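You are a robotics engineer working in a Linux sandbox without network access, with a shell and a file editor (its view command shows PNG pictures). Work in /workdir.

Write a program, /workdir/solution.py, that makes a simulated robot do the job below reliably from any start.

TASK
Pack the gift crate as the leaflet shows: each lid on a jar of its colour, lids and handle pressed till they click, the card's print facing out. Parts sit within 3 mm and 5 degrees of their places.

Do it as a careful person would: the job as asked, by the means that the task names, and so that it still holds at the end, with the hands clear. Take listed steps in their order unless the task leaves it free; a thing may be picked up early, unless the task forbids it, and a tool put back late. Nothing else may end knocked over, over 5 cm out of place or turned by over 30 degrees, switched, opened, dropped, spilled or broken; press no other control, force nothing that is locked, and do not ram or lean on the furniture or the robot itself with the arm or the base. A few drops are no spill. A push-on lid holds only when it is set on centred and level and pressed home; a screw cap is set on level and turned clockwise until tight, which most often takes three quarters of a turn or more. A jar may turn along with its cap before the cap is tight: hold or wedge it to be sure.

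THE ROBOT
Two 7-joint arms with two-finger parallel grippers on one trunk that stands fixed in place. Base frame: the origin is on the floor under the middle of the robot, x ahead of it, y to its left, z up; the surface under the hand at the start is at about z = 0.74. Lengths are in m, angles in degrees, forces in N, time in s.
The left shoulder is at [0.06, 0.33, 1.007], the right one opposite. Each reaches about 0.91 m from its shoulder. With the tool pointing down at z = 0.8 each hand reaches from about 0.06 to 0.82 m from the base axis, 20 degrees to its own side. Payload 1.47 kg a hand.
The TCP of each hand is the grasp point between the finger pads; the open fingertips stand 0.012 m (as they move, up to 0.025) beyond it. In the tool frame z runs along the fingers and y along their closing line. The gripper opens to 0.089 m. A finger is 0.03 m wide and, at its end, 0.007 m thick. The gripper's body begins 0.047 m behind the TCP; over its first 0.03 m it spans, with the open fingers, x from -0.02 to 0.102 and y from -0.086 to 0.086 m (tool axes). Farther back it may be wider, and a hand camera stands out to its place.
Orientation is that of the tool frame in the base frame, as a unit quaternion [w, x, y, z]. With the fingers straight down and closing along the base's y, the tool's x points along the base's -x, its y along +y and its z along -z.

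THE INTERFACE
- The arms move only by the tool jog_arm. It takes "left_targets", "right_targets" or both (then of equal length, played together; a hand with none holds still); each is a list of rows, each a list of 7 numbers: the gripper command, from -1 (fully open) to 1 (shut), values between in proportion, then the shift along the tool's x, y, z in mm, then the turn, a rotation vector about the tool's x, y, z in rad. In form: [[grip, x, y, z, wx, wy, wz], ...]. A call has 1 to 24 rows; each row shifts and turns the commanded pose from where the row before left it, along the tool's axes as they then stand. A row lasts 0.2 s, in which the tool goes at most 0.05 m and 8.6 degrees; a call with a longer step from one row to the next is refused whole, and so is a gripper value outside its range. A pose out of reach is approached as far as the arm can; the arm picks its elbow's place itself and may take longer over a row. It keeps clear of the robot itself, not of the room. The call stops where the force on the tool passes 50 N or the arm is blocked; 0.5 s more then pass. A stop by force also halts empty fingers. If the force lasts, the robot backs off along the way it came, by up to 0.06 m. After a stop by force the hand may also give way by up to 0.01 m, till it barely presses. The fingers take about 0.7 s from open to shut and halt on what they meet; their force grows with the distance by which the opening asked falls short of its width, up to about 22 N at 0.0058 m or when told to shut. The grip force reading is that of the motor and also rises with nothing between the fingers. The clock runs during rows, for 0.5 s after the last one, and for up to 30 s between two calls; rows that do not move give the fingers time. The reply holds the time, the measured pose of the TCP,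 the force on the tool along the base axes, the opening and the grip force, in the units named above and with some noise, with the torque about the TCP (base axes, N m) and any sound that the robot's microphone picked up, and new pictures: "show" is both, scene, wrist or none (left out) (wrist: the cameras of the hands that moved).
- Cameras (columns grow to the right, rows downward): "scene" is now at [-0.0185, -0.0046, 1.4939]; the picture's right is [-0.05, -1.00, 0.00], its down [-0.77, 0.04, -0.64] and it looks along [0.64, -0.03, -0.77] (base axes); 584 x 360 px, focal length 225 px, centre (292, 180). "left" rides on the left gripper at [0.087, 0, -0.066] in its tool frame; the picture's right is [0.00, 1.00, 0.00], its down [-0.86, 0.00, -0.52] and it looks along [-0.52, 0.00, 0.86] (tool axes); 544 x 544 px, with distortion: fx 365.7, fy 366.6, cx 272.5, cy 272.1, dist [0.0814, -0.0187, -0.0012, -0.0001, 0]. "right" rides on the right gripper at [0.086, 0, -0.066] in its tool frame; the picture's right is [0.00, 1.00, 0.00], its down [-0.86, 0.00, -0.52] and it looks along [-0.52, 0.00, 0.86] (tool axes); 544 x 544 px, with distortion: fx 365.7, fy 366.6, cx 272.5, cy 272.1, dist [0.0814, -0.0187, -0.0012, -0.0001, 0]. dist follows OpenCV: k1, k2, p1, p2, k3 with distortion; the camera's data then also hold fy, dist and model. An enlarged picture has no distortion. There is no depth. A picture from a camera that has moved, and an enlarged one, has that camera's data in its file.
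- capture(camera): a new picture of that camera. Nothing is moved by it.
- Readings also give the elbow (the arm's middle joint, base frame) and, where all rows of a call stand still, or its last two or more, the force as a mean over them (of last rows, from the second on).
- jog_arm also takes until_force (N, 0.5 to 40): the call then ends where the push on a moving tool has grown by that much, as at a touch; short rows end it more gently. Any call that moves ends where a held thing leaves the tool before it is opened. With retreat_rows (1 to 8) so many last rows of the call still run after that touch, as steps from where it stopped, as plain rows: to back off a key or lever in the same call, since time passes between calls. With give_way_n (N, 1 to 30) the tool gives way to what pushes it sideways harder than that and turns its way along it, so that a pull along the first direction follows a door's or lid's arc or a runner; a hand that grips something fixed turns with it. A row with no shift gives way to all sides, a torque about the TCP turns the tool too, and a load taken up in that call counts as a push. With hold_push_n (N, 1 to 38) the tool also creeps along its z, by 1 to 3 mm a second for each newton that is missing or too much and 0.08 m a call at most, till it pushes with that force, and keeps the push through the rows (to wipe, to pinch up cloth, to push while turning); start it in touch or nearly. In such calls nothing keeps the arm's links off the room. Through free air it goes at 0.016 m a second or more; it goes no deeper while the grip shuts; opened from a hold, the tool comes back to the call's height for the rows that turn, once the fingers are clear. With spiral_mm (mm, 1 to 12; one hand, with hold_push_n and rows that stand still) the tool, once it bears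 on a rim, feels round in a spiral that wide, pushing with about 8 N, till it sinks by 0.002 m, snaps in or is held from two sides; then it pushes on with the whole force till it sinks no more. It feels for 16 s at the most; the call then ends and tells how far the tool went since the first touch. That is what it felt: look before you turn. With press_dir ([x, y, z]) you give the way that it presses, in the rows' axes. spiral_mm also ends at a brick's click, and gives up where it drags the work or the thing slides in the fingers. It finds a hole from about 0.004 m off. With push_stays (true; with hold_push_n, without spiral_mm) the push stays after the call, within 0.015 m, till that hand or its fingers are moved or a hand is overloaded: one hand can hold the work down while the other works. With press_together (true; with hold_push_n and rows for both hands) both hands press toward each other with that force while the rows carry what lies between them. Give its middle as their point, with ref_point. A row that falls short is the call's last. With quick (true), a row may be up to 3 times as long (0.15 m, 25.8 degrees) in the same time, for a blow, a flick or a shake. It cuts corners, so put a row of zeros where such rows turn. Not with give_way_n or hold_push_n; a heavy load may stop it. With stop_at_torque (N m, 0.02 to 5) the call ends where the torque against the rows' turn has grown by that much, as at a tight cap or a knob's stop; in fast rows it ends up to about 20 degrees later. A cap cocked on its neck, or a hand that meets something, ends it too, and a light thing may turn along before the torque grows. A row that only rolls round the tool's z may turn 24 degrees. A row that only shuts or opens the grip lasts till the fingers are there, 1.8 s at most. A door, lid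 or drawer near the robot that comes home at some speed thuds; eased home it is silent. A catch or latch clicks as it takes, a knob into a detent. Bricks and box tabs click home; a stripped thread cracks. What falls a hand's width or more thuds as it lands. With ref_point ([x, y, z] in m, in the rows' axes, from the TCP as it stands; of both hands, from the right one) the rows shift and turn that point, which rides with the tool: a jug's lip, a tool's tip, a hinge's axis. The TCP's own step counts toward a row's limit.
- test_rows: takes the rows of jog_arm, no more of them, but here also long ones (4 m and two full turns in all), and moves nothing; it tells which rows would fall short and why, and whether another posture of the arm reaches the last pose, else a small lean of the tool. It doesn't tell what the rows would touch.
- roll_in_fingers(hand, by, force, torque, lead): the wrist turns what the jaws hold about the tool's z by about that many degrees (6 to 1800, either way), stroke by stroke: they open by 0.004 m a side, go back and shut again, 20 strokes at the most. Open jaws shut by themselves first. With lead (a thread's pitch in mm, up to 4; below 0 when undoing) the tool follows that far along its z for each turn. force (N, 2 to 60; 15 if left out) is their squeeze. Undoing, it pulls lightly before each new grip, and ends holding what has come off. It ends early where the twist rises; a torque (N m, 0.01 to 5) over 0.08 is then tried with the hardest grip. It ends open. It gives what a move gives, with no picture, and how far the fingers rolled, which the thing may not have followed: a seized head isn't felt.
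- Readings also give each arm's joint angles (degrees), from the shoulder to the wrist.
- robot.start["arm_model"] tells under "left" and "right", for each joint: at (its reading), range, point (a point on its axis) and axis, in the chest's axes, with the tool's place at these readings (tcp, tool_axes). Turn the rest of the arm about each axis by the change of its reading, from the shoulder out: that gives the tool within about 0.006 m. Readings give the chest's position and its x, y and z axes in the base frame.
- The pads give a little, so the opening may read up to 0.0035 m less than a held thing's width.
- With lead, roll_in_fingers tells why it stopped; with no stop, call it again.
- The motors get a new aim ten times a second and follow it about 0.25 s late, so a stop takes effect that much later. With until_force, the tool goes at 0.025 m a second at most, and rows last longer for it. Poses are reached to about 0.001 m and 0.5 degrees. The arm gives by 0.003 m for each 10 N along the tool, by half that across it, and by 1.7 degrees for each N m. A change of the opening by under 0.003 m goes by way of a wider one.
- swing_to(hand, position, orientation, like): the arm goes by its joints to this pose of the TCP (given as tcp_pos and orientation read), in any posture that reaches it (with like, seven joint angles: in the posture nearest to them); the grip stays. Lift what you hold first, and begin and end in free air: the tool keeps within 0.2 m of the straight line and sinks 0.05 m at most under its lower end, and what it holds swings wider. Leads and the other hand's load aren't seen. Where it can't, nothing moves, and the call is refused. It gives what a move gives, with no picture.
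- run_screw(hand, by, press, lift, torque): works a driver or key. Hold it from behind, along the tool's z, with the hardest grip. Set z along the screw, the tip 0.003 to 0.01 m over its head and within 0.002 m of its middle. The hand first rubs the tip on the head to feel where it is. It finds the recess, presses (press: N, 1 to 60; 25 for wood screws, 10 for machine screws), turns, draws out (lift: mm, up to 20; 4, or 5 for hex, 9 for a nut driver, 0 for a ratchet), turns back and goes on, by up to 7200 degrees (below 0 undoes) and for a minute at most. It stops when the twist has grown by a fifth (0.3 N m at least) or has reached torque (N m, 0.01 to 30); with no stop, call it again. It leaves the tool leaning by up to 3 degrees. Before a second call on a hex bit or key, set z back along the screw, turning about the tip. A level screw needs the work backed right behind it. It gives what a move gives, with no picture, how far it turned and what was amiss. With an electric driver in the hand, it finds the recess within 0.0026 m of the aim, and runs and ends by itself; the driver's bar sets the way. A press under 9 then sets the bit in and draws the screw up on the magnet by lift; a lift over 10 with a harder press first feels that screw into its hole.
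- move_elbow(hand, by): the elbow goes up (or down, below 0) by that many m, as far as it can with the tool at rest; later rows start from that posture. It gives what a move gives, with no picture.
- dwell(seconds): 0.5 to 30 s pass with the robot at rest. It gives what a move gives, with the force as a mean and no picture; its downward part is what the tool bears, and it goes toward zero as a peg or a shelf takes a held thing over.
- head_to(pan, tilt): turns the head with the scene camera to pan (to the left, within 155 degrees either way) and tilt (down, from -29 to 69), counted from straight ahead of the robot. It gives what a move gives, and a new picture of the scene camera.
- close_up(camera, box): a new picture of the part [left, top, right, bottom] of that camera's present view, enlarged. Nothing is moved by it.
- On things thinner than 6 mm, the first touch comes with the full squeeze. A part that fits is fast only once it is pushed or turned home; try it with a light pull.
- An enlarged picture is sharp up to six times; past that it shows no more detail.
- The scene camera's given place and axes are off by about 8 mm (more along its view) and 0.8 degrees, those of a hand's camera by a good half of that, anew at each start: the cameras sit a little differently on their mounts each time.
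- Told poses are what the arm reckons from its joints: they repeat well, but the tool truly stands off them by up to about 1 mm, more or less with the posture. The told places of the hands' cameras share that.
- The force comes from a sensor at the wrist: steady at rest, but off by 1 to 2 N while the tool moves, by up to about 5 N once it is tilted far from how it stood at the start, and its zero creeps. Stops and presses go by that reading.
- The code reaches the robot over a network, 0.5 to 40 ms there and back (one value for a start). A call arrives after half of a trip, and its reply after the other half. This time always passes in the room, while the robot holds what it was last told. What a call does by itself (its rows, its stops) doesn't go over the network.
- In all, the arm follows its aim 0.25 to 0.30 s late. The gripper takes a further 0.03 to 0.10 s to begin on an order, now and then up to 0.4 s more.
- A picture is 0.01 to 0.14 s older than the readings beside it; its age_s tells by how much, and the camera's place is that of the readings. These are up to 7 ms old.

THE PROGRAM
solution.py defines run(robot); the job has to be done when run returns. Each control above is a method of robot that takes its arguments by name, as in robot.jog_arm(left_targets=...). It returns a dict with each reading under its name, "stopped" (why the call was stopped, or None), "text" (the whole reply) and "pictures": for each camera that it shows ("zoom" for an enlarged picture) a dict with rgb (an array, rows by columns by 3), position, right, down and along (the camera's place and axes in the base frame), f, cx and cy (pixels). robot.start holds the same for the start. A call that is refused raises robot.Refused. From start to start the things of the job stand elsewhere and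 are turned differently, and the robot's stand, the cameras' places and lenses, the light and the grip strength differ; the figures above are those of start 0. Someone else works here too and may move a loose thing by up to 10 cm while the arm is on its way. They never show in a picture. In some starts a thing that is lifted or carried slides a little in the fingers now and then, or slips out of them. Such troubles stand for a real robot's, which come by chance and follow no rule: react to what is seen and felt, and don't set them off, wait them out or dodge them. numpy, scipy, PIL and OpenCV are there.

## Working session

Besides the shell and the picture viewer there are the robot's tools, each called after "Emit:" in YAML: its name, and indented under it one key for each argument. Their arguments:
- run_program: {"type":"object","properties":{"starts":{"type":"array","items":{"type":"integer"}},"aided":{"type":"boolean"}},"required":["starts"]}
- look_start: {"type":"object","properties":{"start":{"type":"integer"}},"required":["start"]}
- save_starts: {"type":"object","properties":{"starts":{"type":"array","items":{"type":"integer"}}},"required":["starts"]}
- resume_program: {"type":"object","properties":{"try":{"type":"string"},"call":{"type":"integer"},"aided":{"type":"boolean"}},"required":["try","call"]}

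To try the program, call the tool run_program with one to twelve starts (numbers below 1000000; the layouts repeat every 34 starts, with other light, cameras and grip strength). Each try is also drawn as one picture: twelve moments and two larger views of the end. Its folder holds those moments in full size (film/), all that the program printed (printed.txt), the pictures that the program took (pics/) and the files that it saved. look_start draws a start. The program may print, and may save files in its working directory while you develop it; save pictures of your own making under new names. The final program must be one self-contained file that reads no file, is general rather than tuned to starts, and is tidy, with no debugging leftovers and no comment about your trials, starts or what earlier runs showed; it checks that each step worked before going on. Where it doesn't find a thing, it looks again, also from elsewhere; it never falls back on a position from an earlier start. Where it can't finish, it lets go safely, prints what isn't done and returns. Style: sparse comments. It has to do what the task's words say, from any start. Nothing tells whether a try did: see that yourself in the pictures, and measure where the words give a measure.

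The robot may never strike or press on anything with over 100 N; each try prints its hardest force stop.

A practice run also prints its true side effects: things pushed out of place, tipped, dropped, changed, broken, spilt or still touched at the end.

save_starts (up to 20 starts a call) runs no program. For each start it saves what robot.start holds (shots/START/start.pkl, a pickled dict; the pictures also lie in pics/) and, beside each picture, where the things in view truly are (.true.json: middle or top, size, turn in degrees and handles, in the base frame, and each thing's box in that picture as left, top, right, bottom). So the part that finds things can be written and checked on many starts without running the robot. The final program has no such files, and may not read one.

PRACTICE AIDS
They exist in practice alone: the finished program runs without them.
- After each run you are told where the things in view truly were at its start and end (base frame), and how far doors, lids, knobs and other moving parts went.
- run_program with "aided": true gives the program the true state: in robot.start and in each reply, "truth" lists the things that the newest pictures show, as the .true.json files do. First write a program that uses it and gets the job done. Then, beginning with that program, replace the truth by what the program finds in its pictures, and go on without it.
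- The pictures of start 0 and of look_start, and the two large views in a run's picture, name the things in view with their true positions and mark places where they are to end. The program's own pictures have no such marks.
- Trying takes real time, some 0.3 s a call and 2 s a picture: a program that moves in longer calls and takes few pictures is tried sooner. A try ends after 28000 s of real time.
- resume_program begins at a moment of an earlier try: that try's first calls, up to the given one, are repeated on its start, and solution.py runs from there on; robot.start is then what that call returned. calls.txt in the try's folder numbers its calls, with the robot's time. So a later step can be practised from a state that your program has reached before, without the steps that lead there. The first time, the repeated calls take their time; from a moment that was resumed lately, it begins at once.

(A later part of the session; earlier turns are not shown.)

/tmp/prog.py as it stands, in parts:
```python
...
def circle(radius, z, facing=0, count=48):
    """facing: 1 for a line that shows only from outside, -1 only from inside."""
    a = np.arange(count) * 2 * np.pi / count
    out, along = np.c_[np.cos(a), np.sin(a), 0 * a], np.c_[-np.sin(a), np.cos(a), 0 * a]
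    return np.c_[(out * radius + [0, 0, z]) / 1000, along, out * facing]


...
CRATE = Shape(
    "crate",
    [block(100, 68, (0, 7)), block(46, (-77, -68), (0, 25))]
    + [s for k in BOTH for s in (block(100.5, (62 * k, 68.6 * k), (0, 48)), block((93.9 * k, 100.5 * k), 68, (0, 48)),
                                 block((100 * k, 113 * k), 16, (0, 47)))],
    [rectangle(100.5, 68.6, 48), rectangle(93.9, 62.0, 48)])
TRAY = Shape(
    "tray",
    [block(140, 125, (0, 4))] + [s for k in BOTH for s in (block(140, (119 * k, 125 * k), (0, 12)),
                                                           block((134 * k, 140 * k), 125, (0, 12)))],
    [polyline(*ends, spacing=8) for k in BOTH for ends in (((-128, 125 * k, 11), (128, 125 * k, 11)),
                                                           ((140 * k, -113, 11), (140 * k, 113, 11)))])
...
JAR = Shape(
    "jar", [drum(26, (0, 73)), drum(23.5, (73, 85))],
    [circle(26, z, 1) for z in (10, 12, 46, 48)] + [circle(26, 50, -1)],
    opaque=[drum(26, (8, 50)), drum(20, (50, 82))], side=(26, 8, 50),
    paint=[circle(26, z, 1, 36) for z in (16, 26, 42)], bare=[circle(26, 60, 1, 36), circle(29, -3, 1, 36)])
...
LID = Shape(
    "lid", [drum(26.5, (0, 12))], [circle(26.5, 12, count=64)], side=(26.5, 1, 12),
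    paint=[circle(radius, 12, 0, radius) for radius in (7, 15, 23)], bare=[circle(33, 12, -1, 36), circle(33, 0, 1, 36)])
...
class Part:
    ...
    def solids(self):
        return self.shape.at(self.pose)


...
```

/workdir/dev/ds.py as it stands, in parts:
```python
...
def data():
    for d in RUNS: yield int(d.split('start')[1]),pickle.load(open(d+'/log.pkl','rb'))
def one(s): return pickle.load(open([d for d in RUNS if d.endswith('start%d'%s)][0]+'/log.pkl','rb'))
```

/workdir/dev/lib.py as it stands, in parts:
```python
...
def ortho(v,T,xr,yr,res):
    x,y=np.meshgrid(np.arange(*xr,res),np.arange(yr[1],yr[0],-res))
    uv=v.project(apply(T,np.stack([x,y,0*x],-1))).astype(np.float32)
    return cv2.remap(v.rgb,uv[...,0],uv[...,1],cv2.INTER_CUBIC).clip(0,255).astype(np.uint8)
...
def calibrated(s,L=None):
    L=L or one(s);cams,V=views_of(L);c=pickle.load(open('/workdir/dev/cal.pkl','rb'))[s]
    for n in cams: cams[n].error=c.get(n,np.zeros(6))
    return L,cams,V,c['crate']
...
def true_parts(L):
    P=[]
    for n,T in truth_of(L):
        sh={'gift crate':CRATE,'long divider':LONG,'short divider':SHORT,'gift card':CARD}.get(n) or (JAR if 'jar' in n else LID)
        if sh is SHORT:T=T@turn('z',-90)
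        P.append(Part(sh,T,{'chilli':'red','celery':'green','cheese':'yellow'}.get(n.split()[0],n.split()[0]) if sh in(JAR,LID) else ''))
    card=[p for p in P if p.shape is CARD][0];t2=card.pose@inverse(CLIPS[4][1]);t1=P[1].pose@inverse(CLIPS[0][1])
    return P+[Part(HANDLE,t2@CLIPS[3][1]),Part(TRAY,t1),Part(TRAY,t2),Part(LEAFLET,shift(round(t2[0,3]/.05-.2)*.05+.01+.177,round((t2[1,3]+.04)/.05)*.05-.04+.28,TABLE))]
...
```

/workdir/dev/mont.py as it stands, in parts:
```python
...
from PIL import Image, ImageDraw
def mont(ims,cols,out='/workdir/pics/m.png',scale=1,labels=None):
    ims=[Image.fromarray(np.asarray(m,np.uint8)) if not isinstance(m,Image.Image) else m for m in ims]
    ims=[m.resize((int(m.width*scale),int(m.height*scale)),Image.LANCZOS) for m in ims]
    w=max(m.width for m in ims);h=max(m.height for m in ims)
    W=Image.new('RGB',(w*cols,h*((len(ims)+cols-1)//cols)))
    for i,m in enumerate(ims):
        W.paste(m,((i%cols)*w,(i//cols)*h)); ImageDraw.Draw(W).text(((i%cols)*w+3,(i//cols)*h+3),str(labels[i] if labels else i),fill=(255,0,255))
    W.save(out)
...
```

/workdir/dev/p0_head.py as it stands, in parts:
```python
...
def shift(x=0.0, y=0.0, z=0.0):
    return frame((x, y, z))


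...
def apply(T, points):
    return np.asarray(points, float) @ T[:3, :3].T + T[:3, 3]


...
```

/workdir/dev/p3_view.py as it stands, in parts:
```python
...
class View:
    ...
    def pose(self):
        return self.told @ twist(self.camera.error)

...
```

```bash
cd /workdir; cat dev/p5_fit.py dev/p6_find.py dev/lib.py dev/ds.py dev/d1.py dev/t6.py
```

```text
# ---------------------------------------------------------------- fitting shapes to pictures

def search(shape, T, views, others=(), x=0.0, y=0.0, z=0.0, spins=(0.0,), axis="z"):
    """The pose near T whose outline lies best on edges, and how well (0 to 1)."""
    step = 1.5 * min(view.pixel_size(T[:3, 3]) for view in views)
    shifts = np.stack(np.meshgrid(span(x, step), span(y, step), span(z, 1.5 * step)), -1).reshape(-1, 3)
    moves = (shifts @ T[:3, :3].T).astype(np.float32)[:, None]
    outlines = [shape.outline(T, view, others) for view in views]
    best = 0.0, T
    for spin in spins:
        turned, total, count = T @ turn(axis, spin), 0.0, 0
        for view, (points, tangents) in zip(views, outlines):
            every = 1 + len(points) // 80
            points, tangents = apply(turned, points[::every]), tangents[::every] @ turned[:3, :3].T
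            if len(points):
                nx, ny = view.normals(points, tangents).T
                way = np.rint(np.arctan2(ny, nx) * 8 / np.pi).astype(int) % 8
                u, v = view.pixels(points.astype(np.float32) + moves)
                total, count = total + view.edges[v, u, way].sum(1), count + len(points)
        if count and total.max() / count > best[0]:
            best = total.max() / count, T @ frame(shifts[total.argmax()]) @ turn(axis, spin)
    return best[1], best[0]


@dataclass
class Matches:
    """Outline points of a shape and the edges found for them in one view."""
    view: View
    points: np.ndarray
    pixels: np.ndarray
    normals: np.ndarray
    sought: int

    def errors(self, T):
        return ((self.view.project(apply(T, self.points)) - self.pixels) * self.normals).sum(1)


def match(shape, T, view, others, reach):
    points, tangents = shape.outline(T, view, others)
    if not len(points):
        return Matches(view, points, np.zeros((0, 2)), np.zeros((0, 2)), 0)
    found, pixels, normals = view.nearest_edges(apply(T, points), tangents @ T[:3, :3].T, reach)
    return Matches(view, points[found], pixels[found], normals[found], len(points))


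def solve(errors, p, scale=0.6):
    """Least squares that gives little weight to stray edges; the unknowns are counted in their freedoms."""
    for _ in range(6):
        e, unknowns = errors(p), np.eye(len(p))
        J = np.array([errors(p + 1e-4 * d) - e for d in unknowns]) / 1e-4
        weighed = J / (1 + (e / scale) ** 2)
        p = p - np.linalg.solve(weighed @ J.T + unknowns, weighed @ e + p)
    return p


def fit(shape, T, views, others=(), free=STANDING, reaches=(3, 2, 1.5)):
    """The pose refined on the edges, the share of the outline that they bear out, and its number of points."""
    start, p = T, np.zeros(6)
    for reach in reaches:
        matches = [match(shape, T, view, others, reach) for view in views]
        p = solve(lambda p: np.concatenate([m.errors(start @ twist(free * p)) for m in matches]), p, reach / 3)
        T = start @ twist(free * p)
    sought = sum(m.sought for m in matches)
    return T, sum((np.abs(m.errors(T)) < 1).sum() for m in matches) / max(sought, 1), sought


def sighting(shape, T, view, others=()):
    """The edges of a shape near T in a view whose camera is not yet calibrated."""
    T = fit(shape, T, [view], others, freedom(4, 1))[0]
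    m = match(shape, T, view, others, 1.5)
    good = np.abs(m.errors(T)) < 1
    return Matches(view, m.points[good], m.pixels[good], m.normals[good], m.sought)


def adjust(camera, pads, rims=(), crate=np.eye(4), free=STANDING):
    """Sets the camera's error from sightings of the fingertips and of the crate; returns the crate's pose."""
    def errors(p):
        camera.error = camera.play * p[:6]
        return np.concatenate([m.errors(np.eye(4)) for m in pads] + [0.4 * m.errors(crate @ twist(free * p[6:])) for m in rims])

    p = solve(errors, solve(errors, np.r_[camera.error / camera.play, np.zeros(6)], 100), 1)
    errors(p)
    return crate @ twist(free * p[6:])


def calibrate(camera, views, crate, others=()):
    """Finds how a hand's camera sits, from its open fingertips and the crate's rim; returns the crate's pose."""
    bare = [view.unhidden(inverse(view.tool)) for view in views]
    T, _ = search(PADS, np.eye(4), bare[:3], (), 0.014, 0.011, 0.018)
    pads = [sighting(PADS, T, view) for view in bare]
    adjust(camera, pads)
    rims = [sighting(CRATE, search(CRATE, crate, [view], others, 0.03, 0.03, 0, span(4, 1))[0], view, others) for view in views]
    rims = [m for m in rims if len(m.points) > max(60, 0.5 * m.sought)]
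    if len(rims) < 2:
        raise Trouble("the crate does not show in the hand's camera")
    return adjust(camera, pads, rims, crate)


# ---------------------------------------------------------------- finding things

CELL = 0.004
PLAN = np.stack(np.meshgrid(np.arange(0.2, 1.0, CELL), np.arange(-0.76, 0.6, CELL), [TABLE], indexing="ij"), -1)[:, :, 0]


def patches(view, colour, height, half, spins=(0,), count=3, least=0.15):
    """Poses on the table where a rectangle at that height is best filled with a colour."""
    points = (PLAN + [0, 0, height]).astype(np.float32)
    mask = (view.coloured(colour, points) & view.shows(points)).astype(np.float32)
    offsets = np.stack(np.meshgrid(*[span(np.hypot(*half) + 0.02, CELL)] * 2, indexing="ij"), -1)
    scores = []
    for spin in spins:
        out = (np.abs(offsets @ turn("z", spin)[:2, :2]) - half).max(-1)
        kernel = (out < 0) - 0.5 * ((out > 0.008) & (out < 0.016))
        scores.append(cv2.filter2D(mask, -1, kernel / (out < 0).sum(), borderType=cv2.BORDER_CONSTANT))
    best, which, poses = np.max(scores, 0), np.argmax(scores, 0), []
    while len(poses) < count and best.max() > least:
        at = np.unravel_index(best.argmax(), best.shape)
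        poses.append(frame(PLAN[at]) @ turn("z", spins[which[at]]))
        best[np.linalg.norm(PLAN - PLAN[at], axis=2) < 1.5 * min(half)] = 0
    return poses


def locate(shape, T, views, others, reach, spin=0, free=STANDING):
    """Searches round T and refines; returns the pose and the share of its outline that was found."""
    step = np.degrees(1.5 * min(view.pixel_size(T[:3, 3]) for view in views) / max(s.half.max() for s in shape.solids))
    T = search(shape, T, views, others, reach, reach, 0, span(spin, step))[0]
    T, share, count = fit(shape, T, views, others, free)
    return T, share * min(1, count / 24)


def paint_score(shape, colour, T, view, others, reach=0.0):
    """The place near T where a jar or lid suits the colours best, how well, and how much of it is in sight."""
    shifts = np.stack(np.meshgrid(span(reach, 0.002), span(reach, 0.002), [0]), -1).reshape(-1, 1, 3)

    def share(lines, name, default):
        lines, total = shape.visible(lines, T, view, others)
        found = view.coloured(name, apply(T, lines[:, :3]) + shifts).mean(1) if len(lines) > 3 else default
        return found + np.zeros(len(shifts)), len(lines) / max(total, 12)

    score, in_sight = share(shape.paint, colour, 0)
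    score -= 0.7 * share(shape.bare, colour, 0)[0]
    if shape is JAR:
        score *= np.minimum(1, share(STICKS, "sticks", 0.3)[0] / 0.55)
    near = score >= score.max() - 0.02
    return frame(shifts[near].mean(0)[0]) @ T, score.max(), in_sight


def spot(view, others, ground):
    """The jars and lids that a view shows, the surest first."""
    def judge(shape, colour, T, others):
        for reach in (0.02, 0.006):
            T, score, _ = paint_score(shape, colour, ground(T), view, others, reach)
            if score < 0.25:
                return 0, None
        T, share = locate(shape, ground(T), [view], others, 0.006)
        _, score, in_sight = paint_score(shape, colour, T, view, others)
        part = Part(shape, frame(T[:3, 3]), colour, view.pixel_size(T[:3, 3]) / max(in_sight, 0.1))
        sunk = clearance(apply(T, circle(20, 18 if shape is JAR else 11, 0, 12)[:, :3]), others) < 0
        return 0 if sunk or in_sight < 0.25 else score * share * min(1, 0.5 + in_sight), part

    guesses = []
    for colour in COLOURS:
        for T in patches(view, colour, 0.012, (0.02, 0.02), count=14, least=0.1):
            toward = unit((view.eye - T[:3, 3]) * [1, 1, 0])
            slope = np.linalg.norm((view.eye - T[:3, 3])[:2]) / (view.eye[2] - TABLE)
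            guesses += [(LID, colour, T), (JAR, colour, frame(toward * (0.017 * slope - 0.02)) @ T)]
    judged = sorted(((*judge(*guess, others), guess) for guess in guesses), key=lambda j: -j[0])
    found = []
    for quality, part, guess in judged:
        if part and all(np.linalg.norm((part.pose - p.pose)[:2, 3]) > 0.045 for p in found):
            nearby = [s for p in found for s in p.solids if np.linalg.norm((part.pose - p.pose)[:2, 3]) < 0.2]
            if nearby:
                quality, part = judge(*guess, others + nearby)
            if quality > 0.3:
                part.quality = quality
                found.append(part)
    return found
# dev: load the program's parts into one namespace
import glob,sys,os,time,pickle
_src=''.join(open(f).read() for f in sorted(glob.glob('/workdir/dev/p[0-9]_*.py')))
open('/tmp/prog.py','w').write(_src)
exec(compile(_src,'/tmp/prog.py','exec'))
from ds import *
from mont import mont
np.set_printoptions(suppress=True,linewidth=200,precision=4)
def tool_of(e):
    st=e['state'];w,x,y,z=st[e['h']+'_orientation'];return frame(st[e['h']+'_tcp_pos'],Rotation.from_quat([x,y,z,w]).as_matrix())
def views_of(L):
    cams={'scene':Camera('scene'),'right':Camera('right',inverse(tool_of(L[5]))@told_pose(L[5]['pic'])),'left':Camera('left',inverse(tool_of(L[11]))@told_pose(L[11]['pic']))};V=[]
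    for e in L:
        body=[] if e['h']=='scene' else [s.at(tool_of(e)) for s in finger_solids(e['state'][e['h']+'_width'])]
        V.append(View(cams[e['h']],e['pic'],body,None if e['h']=='scene' else tool_of(e)))
    return cams,V
def truth_of(L):
    out=[];
    for e in L[:1]:
        for t in e['truth']:
            c=t['centre'];T=frame((c[0],c[1],t['foot_top_z'][0]))@turn('z',t['yaw'])
            if t['name']=='gift crate':T=T@shift(0,.0036,0)
            out.append((t['name'],T))
    return out
def ortho(v,T,xr,yr,res):
    x,y=np.meshgrid(np.arange(*xr,res),np.arange(yr[1],yr[0],-res))
    uv=v.project(apply(T,np.stack([x,y,0*x],-1))).astype(np.float32)
    return cv2.remap(v.rgb,uv[...,0],uv[...,1],cv2.INTER_CUBIC).clip(0,255).astype(np.uint8)
def draw(v,pts,col=(255,0,255),im=None,k=1):
    if im is None: im=cv2.resize(v.rgb.astype(np.uint8),None,fx=k,fy=k,interpolation=cv2.INTER_CUBIC)
    if len(pts):
        for u in (v.project(pts)+.5)*k-.5: cv2.circle(im,tuple(int(round(a*16)) for a in u),10,col,-1,cv2.LINE_AA,4)
    return im
def calibrated(s,L=None):
    L=L or one(s);cams,V=views_of(L);c=pickle.load(open('/workdir/dev/cal.pkl','rb'))[s]
    for n in cams: cams[n].error=c.get(n,np.zeros(6))
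    return L,cams,V,c['crate']
def grid_on(im,xr,yr,res,step=.01):
    im=im.astype(np.uint8).copy();g=im.copy()
    for u in np.arange(np.ceil(xr[0]/step-1e-6),xr[1]/step)*step:
        x=int(round((u-xr[0])/res));cv2.line(g,(x,0),(x,im.shape[0]),(0,255,255),1)
        for a in(im,g):cv2.putText(a,f'{u*1000:.0f}',(x+2,im.shape[0]-4),0,.35,(0,0,255))
    for v in np.arange(np.ceil(yr[0]/step-1e-6),yr[1]/step)*step:
        y=int(round((yr[1]-v)/res));cv2.line(g,(0,y),(im.shape[1],y),(0,255,255),1)
        for a in(im,g):cv2.putText(a,f'{v*1000:.0f}',(2,y-2),0,.35,(0,0,255))
    return cv2.addWeighted(im,.75,g,.25,0)

def true_parts(L):
    P=[]
    for n,T in truth_of(L):
        sh={'gift crate':CRATE,'long divider':LONG,'short divider':SHORT,'gift card':CARD}.get(n) or (JAR if 'jar' in n else LID)
        if sh is SHORT:T=T@turn('z',-90)
        P.append(Part(sh,T,{'chilli':'red','celery':'green','cheese':'yellow'}.get(n.split()[0],n.split()[0]) if sh in(JAR,LID) else ''))
    card=[p for p in P if p.shape is CARD][0];t2=card.pose@inverse(CLIPS[4][1]);t1=P[1].pose@inverse(CLIPS[0][1])
    return P+[Part(HANDLE,t2@CLIPS[3][1]),Part(TRAY,t1),Part(TRAY,t2),Part(LEAFLET,shift(round(t2[0,3]/.05-.2)*.05+.01+.177,round((t2[1,3]+.04)/.05)*.05-.04+.28,TABLE))]
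def ground_of(P):
    def ground(T):
        T=T.copy();T[2,3]=TABLE+TRAY_FLOOR*any((np.abs(apply(inverse(p.pose),T[:3,3])[:2])<(.14,.125)).all() for p in P if p.shape is TRAY);return T
    return ground
import glob,pickle,re
RUNS=sorted([d for d in glob.glob('/workdir/runs/01[123]_start*')],key=lambda d:int(d.split('start')[1])%34)
def data():
    for d in RUNS: yield int(d.split('start')[1]),pickle.load(open(d+'/log.pkl','rb'))
def one(s): return pickle.load(open([d for d in RUNS if d.endswith('start%d'%s)][0]+'/log.pkl','rb'))
import pickle
def run(robot):
    rd=dict(robot.start);log=[]
    L,R=Arm(robot,'left',rd),Arm(robot,'right',rd)
    def pic(h,box=None,tag=''):
        r=robot.close_up(camera=h,box=box) if box else robot.capture(camera=h)
        P=r['pictures']['zoom' if box else h]
        log.append(dict(h=h,tag=tag,pic=P,state={k:v for k,v in rd.items() if k not in('pictures','arm_model','text','truth')},truth=r.get('truth')))
        return P
    for a in(L,R):
        a.swing(a.rest)
    r=L.note(robot.head_to(pan=-6.,tilt=52.));S=r['pictures']['scene']
    def box(x,y):
        c=(np.array([[a,b,z] for a in x for b in y for z in(.74,.83)])-S['position'])@np.array([S['right'],S['down'],S['along']]).T
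        uv=c[:,:2]/c[:,2:]*S['f']+[S['cx'],S['cy']]
        return [int(v) for v in np.clip(np.r_[uv.min(0),uv.max(0)],0,[584,360,584,360])]
    pic('scene',box((.27,.97),(-.66,.46)),'all')
    for x in((.27,.62),(.55,.97)):
        for y in((-.68,-.05),(-.15,.48)): pic('scene',box(x,y),'tile')
    c=[t for t in log[0]['truth'] if t['name']=='gift crate'][0]['centre']
    for a in(R,L):
        az=np.degrees(np.arctan2(*(np.array(c)-a.shoulder)[1::-1]))
        targets=[(np.array([c[0],c[1],.78]),az+a.sign*rho,d,'cal') for rho,d in((180,.26),(90,.22),(20,.30),(270,.24))]
        targets+=[(np.array([.5,a.sign*.2-.1,.74]),a.sign*160,.42,'survey'),(np.array([.75,a.sign*.3-.1,.74]),a.sign*160,.40,'survey')]
        for p,yaw,d,tag in targets:
            for tilt in(0,10,-10,20,-20,30,-30,40,50,60):
                T=tool_pose(p,yaw,tilt)@turn('y',-31.)@shift(0,0,-d)@turn('y',31.)@shift(-.087,0,.066)@np.eye(4)
                T=T if True else T
                if a.reaches(T,.005):break
            else:
                T=a.drawn_in(tool_pose(p,yaw,0)@turn('y',-31.)@shift(0,0,-d)@turn('y',31.)@shift(-.087,0,.066));tilt=None
            if T[2,3]<.91: T=a.drawn_in(shift(0,0,.91-T[2,3])@T)
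            for e in(0,360,-360):
                path=between(a.aim,T,e)
                j=np.array([a.posture(P)[1] for P in [a.aim]+path])
                if np.abs(np.diff(j)).max()<90:break
            s=a.follow(path)
            pic(a.side,None,tag)
        a.swing(a.rest)
    pickle.dump(log,open('log.pkl','wb'))
from lib import *
res={}
for s in [int(a) for a in sys.argv[1:]] or [int(d.split('start')[1]) for d in RUNS]:
    L,cams,V,C=calibrated(s);P=true_parts(L);t=time.time();R=[p for p in P if p.shape in(JAR,LID)];others=[x for p in P if p not in R and p.shape is not TRAY for x in p.solids]
    rows=[]
    for i,v in enumerate(V):
        if i==0: continue
        F=spot(v,others,ground_of(P));hit=set()
        for f in F:
            p=min(R,key=lambda p:np.linalg.norm(p.pose[:2,3]-f.pose[:2,3]));d=(f.pose-p.pose)[:2,3]*1e3
            ok=np.linalg.norm(d)<25 and p.shape is f.shape and p.colour==f.colour
            if ok:hit.add(p)
            rows.append(('hit' if ok else 'extra',i,str(f),f.pose[:2,3],d,f.quality))
        for p in R:
            if p not in hit:
                _,sc,ins=paint_score(p.shape,p.colour,p.pose,v,others+[x for q in R if q is not p for x in q.solids],.004)
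                if ins>.5: rows.append(('miss',i,str(p),p.pose[:2,3],(sc,ins),0))
    res[s]=rows;ex=[r for r in rows if r[0]=='extra']
    cnt={c:sum(r[2]==c for r in ex) for c in set(r[2] for r in ex)}
    odd=[r for r in ex if r[2]!=max(cnt,key=cnt.get) or np.linalg.norm(r[3]-np.median([e[3] for e in ex if e[2]==r[2]],0))>.03]
    print(s,'hits',sum(r[0]=='hit' for r in rows),'unlisted',len(ex)-len(odd),f'{time.time()-t:.0f}s','FP',[(r[1],r[2],r[3].round(2).tolist(),round(float(r[5]),2)) for r in odd],'MISS',[(r[1],r[2],np.round(r[4],1).tolist()) for r in rows if r[0]=='miss'],flush=True)
pickle.dump(res,open(f'/tmp/t6_{sys.argv[1] if sys.argv[1:] else 0}.pkl','wb'))
```

```bash
cd /workdir/dev; cat mont.py; cat > t7.py <<'E'
from lib import *
ims=[]
for s,L in data():
    P=true_parts(L)
    im=np.full((300,420,3),255,np.uint8)
    px=lambda p:(int(round(210-(p[1]+.1)*300)),int(round(295-(p[0]-.05)*300)))
    for sh in((.06,.33),(.06,-.33)):
        cv2.circle(im,px(sh),int(.72*300),(200,200,200),1);cv2.circle(im,px(sh),3,(0,0,0),-1)
    for p in P:
        col={'red':(255,0,0),'green':(0,160,0),'yellow':(220,190,0)}.get(p.colour,(80,80,80) if p.shape is not TRAY else (150,150,255))
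        if p.shape in(JAR,LID): cv2.circle(im,px(p.pose[:3,3]),8,col,-1 if p.shape is JAR else 1)
        else:
            for so in p.solids[:2 if p.shape is CRATE else 1]:
                c=apply(so.pose,np.array([[1,1,0],[1,-1,0],[-1,-1,0],[-1,1,0]])*so.half)
                cv2.polylines(im,[np.array([px(q) for q in c])],True,col,1)
    cv2.putText(im,f'{s} ({s%34})',(5,15),0,.5,(0,0,0));ims.append(im)
out=np.vstack([np.hstack(ims[i:i+4]) for i in range(0,20,4)])
cv2.imwrite('/workdir/pics/m.png',out[...,::-1])
E
python t7.py
```

```text
import sys,pickle,numpy as np
from PIL import Image, ImageDraw
def mont(ims,cols,out='/workdir/pics/m.png',scale=1,labels=None):
    ims=[Image.fromarray(np.asarray(m,np.uint8)) if not isinstance(m,Image.Image) else m for m in ims]
    ims=[m.resize((int(m.width*scale),int(m.height*scale)),Image.LANCZOS) for m in ims]
    w=max(m.width for m in ims);h=max(m.height for m in ims)
    W=Image.new('RGB',(w*cols,h*((len(ims)+cols-1)//cols)))
    for i,m in enumerate(ims):
        W.paste(m,((i%cols)*w,(i//cols)*h)); ImageDraw.Draw(W).text(((i%cols)*w+3,(i//cols)*h+3),str(labels[i] if labels else i),fill=(255,0,255))
    W.save(out)
if __name__=='__main__':
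    L=pickle.load(open(sys.argv[1]+'/log.pkl','rb'))
    idx=[int(a) for a in sys.argv[3:]] or range(len(L))
    mont([L[i]['pic']['rgb'] for i in idx],int(sys.argv[2]),labels=list(idx))
```

View /workdir/pics/m.png

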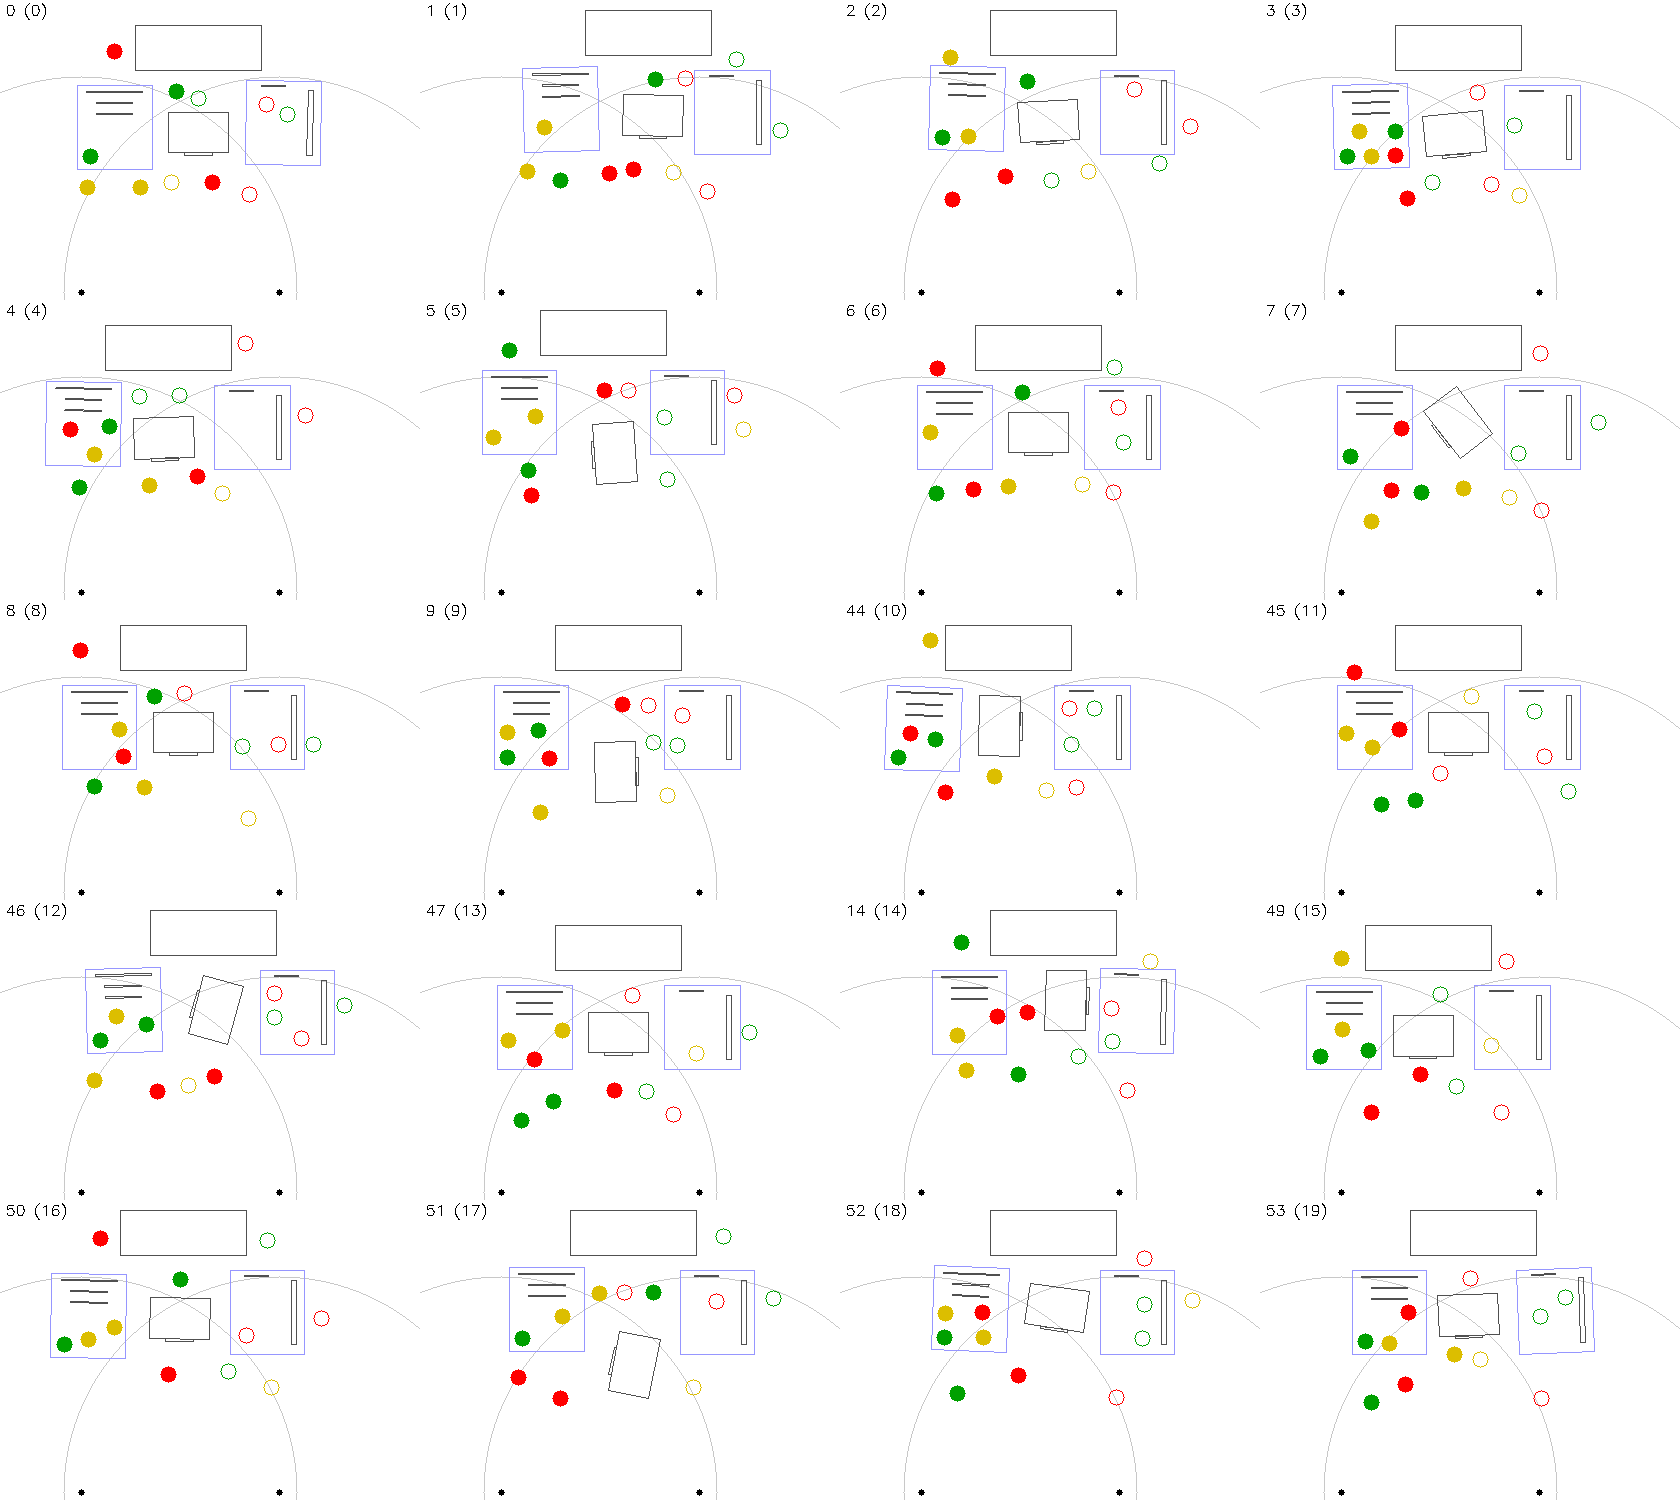

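View /workdir/start0/pics/000_scene.png

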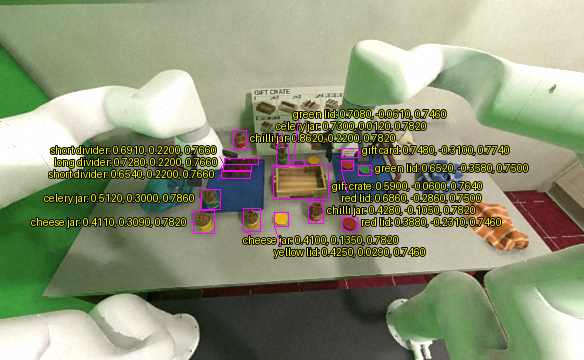

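```bash
cd /workdir/dev; cat > t2.py <<'E'
from lib import *
ims=[]
for s in (1,47):
    L=one(s)
    ims+= [L[i]['pic']['rgb'] for i in (15,16,10)]
mont(ims,3)
ims=[]
for s,L in data():
    L,cams,V,C=calibrated(s,L)
    ims.append(np.rot90(ortho(V[0],shift(0,0,.75),(.25,1.0),(-.8,.62),.0035)))
mont(ims,4,out='/workdir/pics/m2.png')
E
python t2.py
```

```text
(no output)
```

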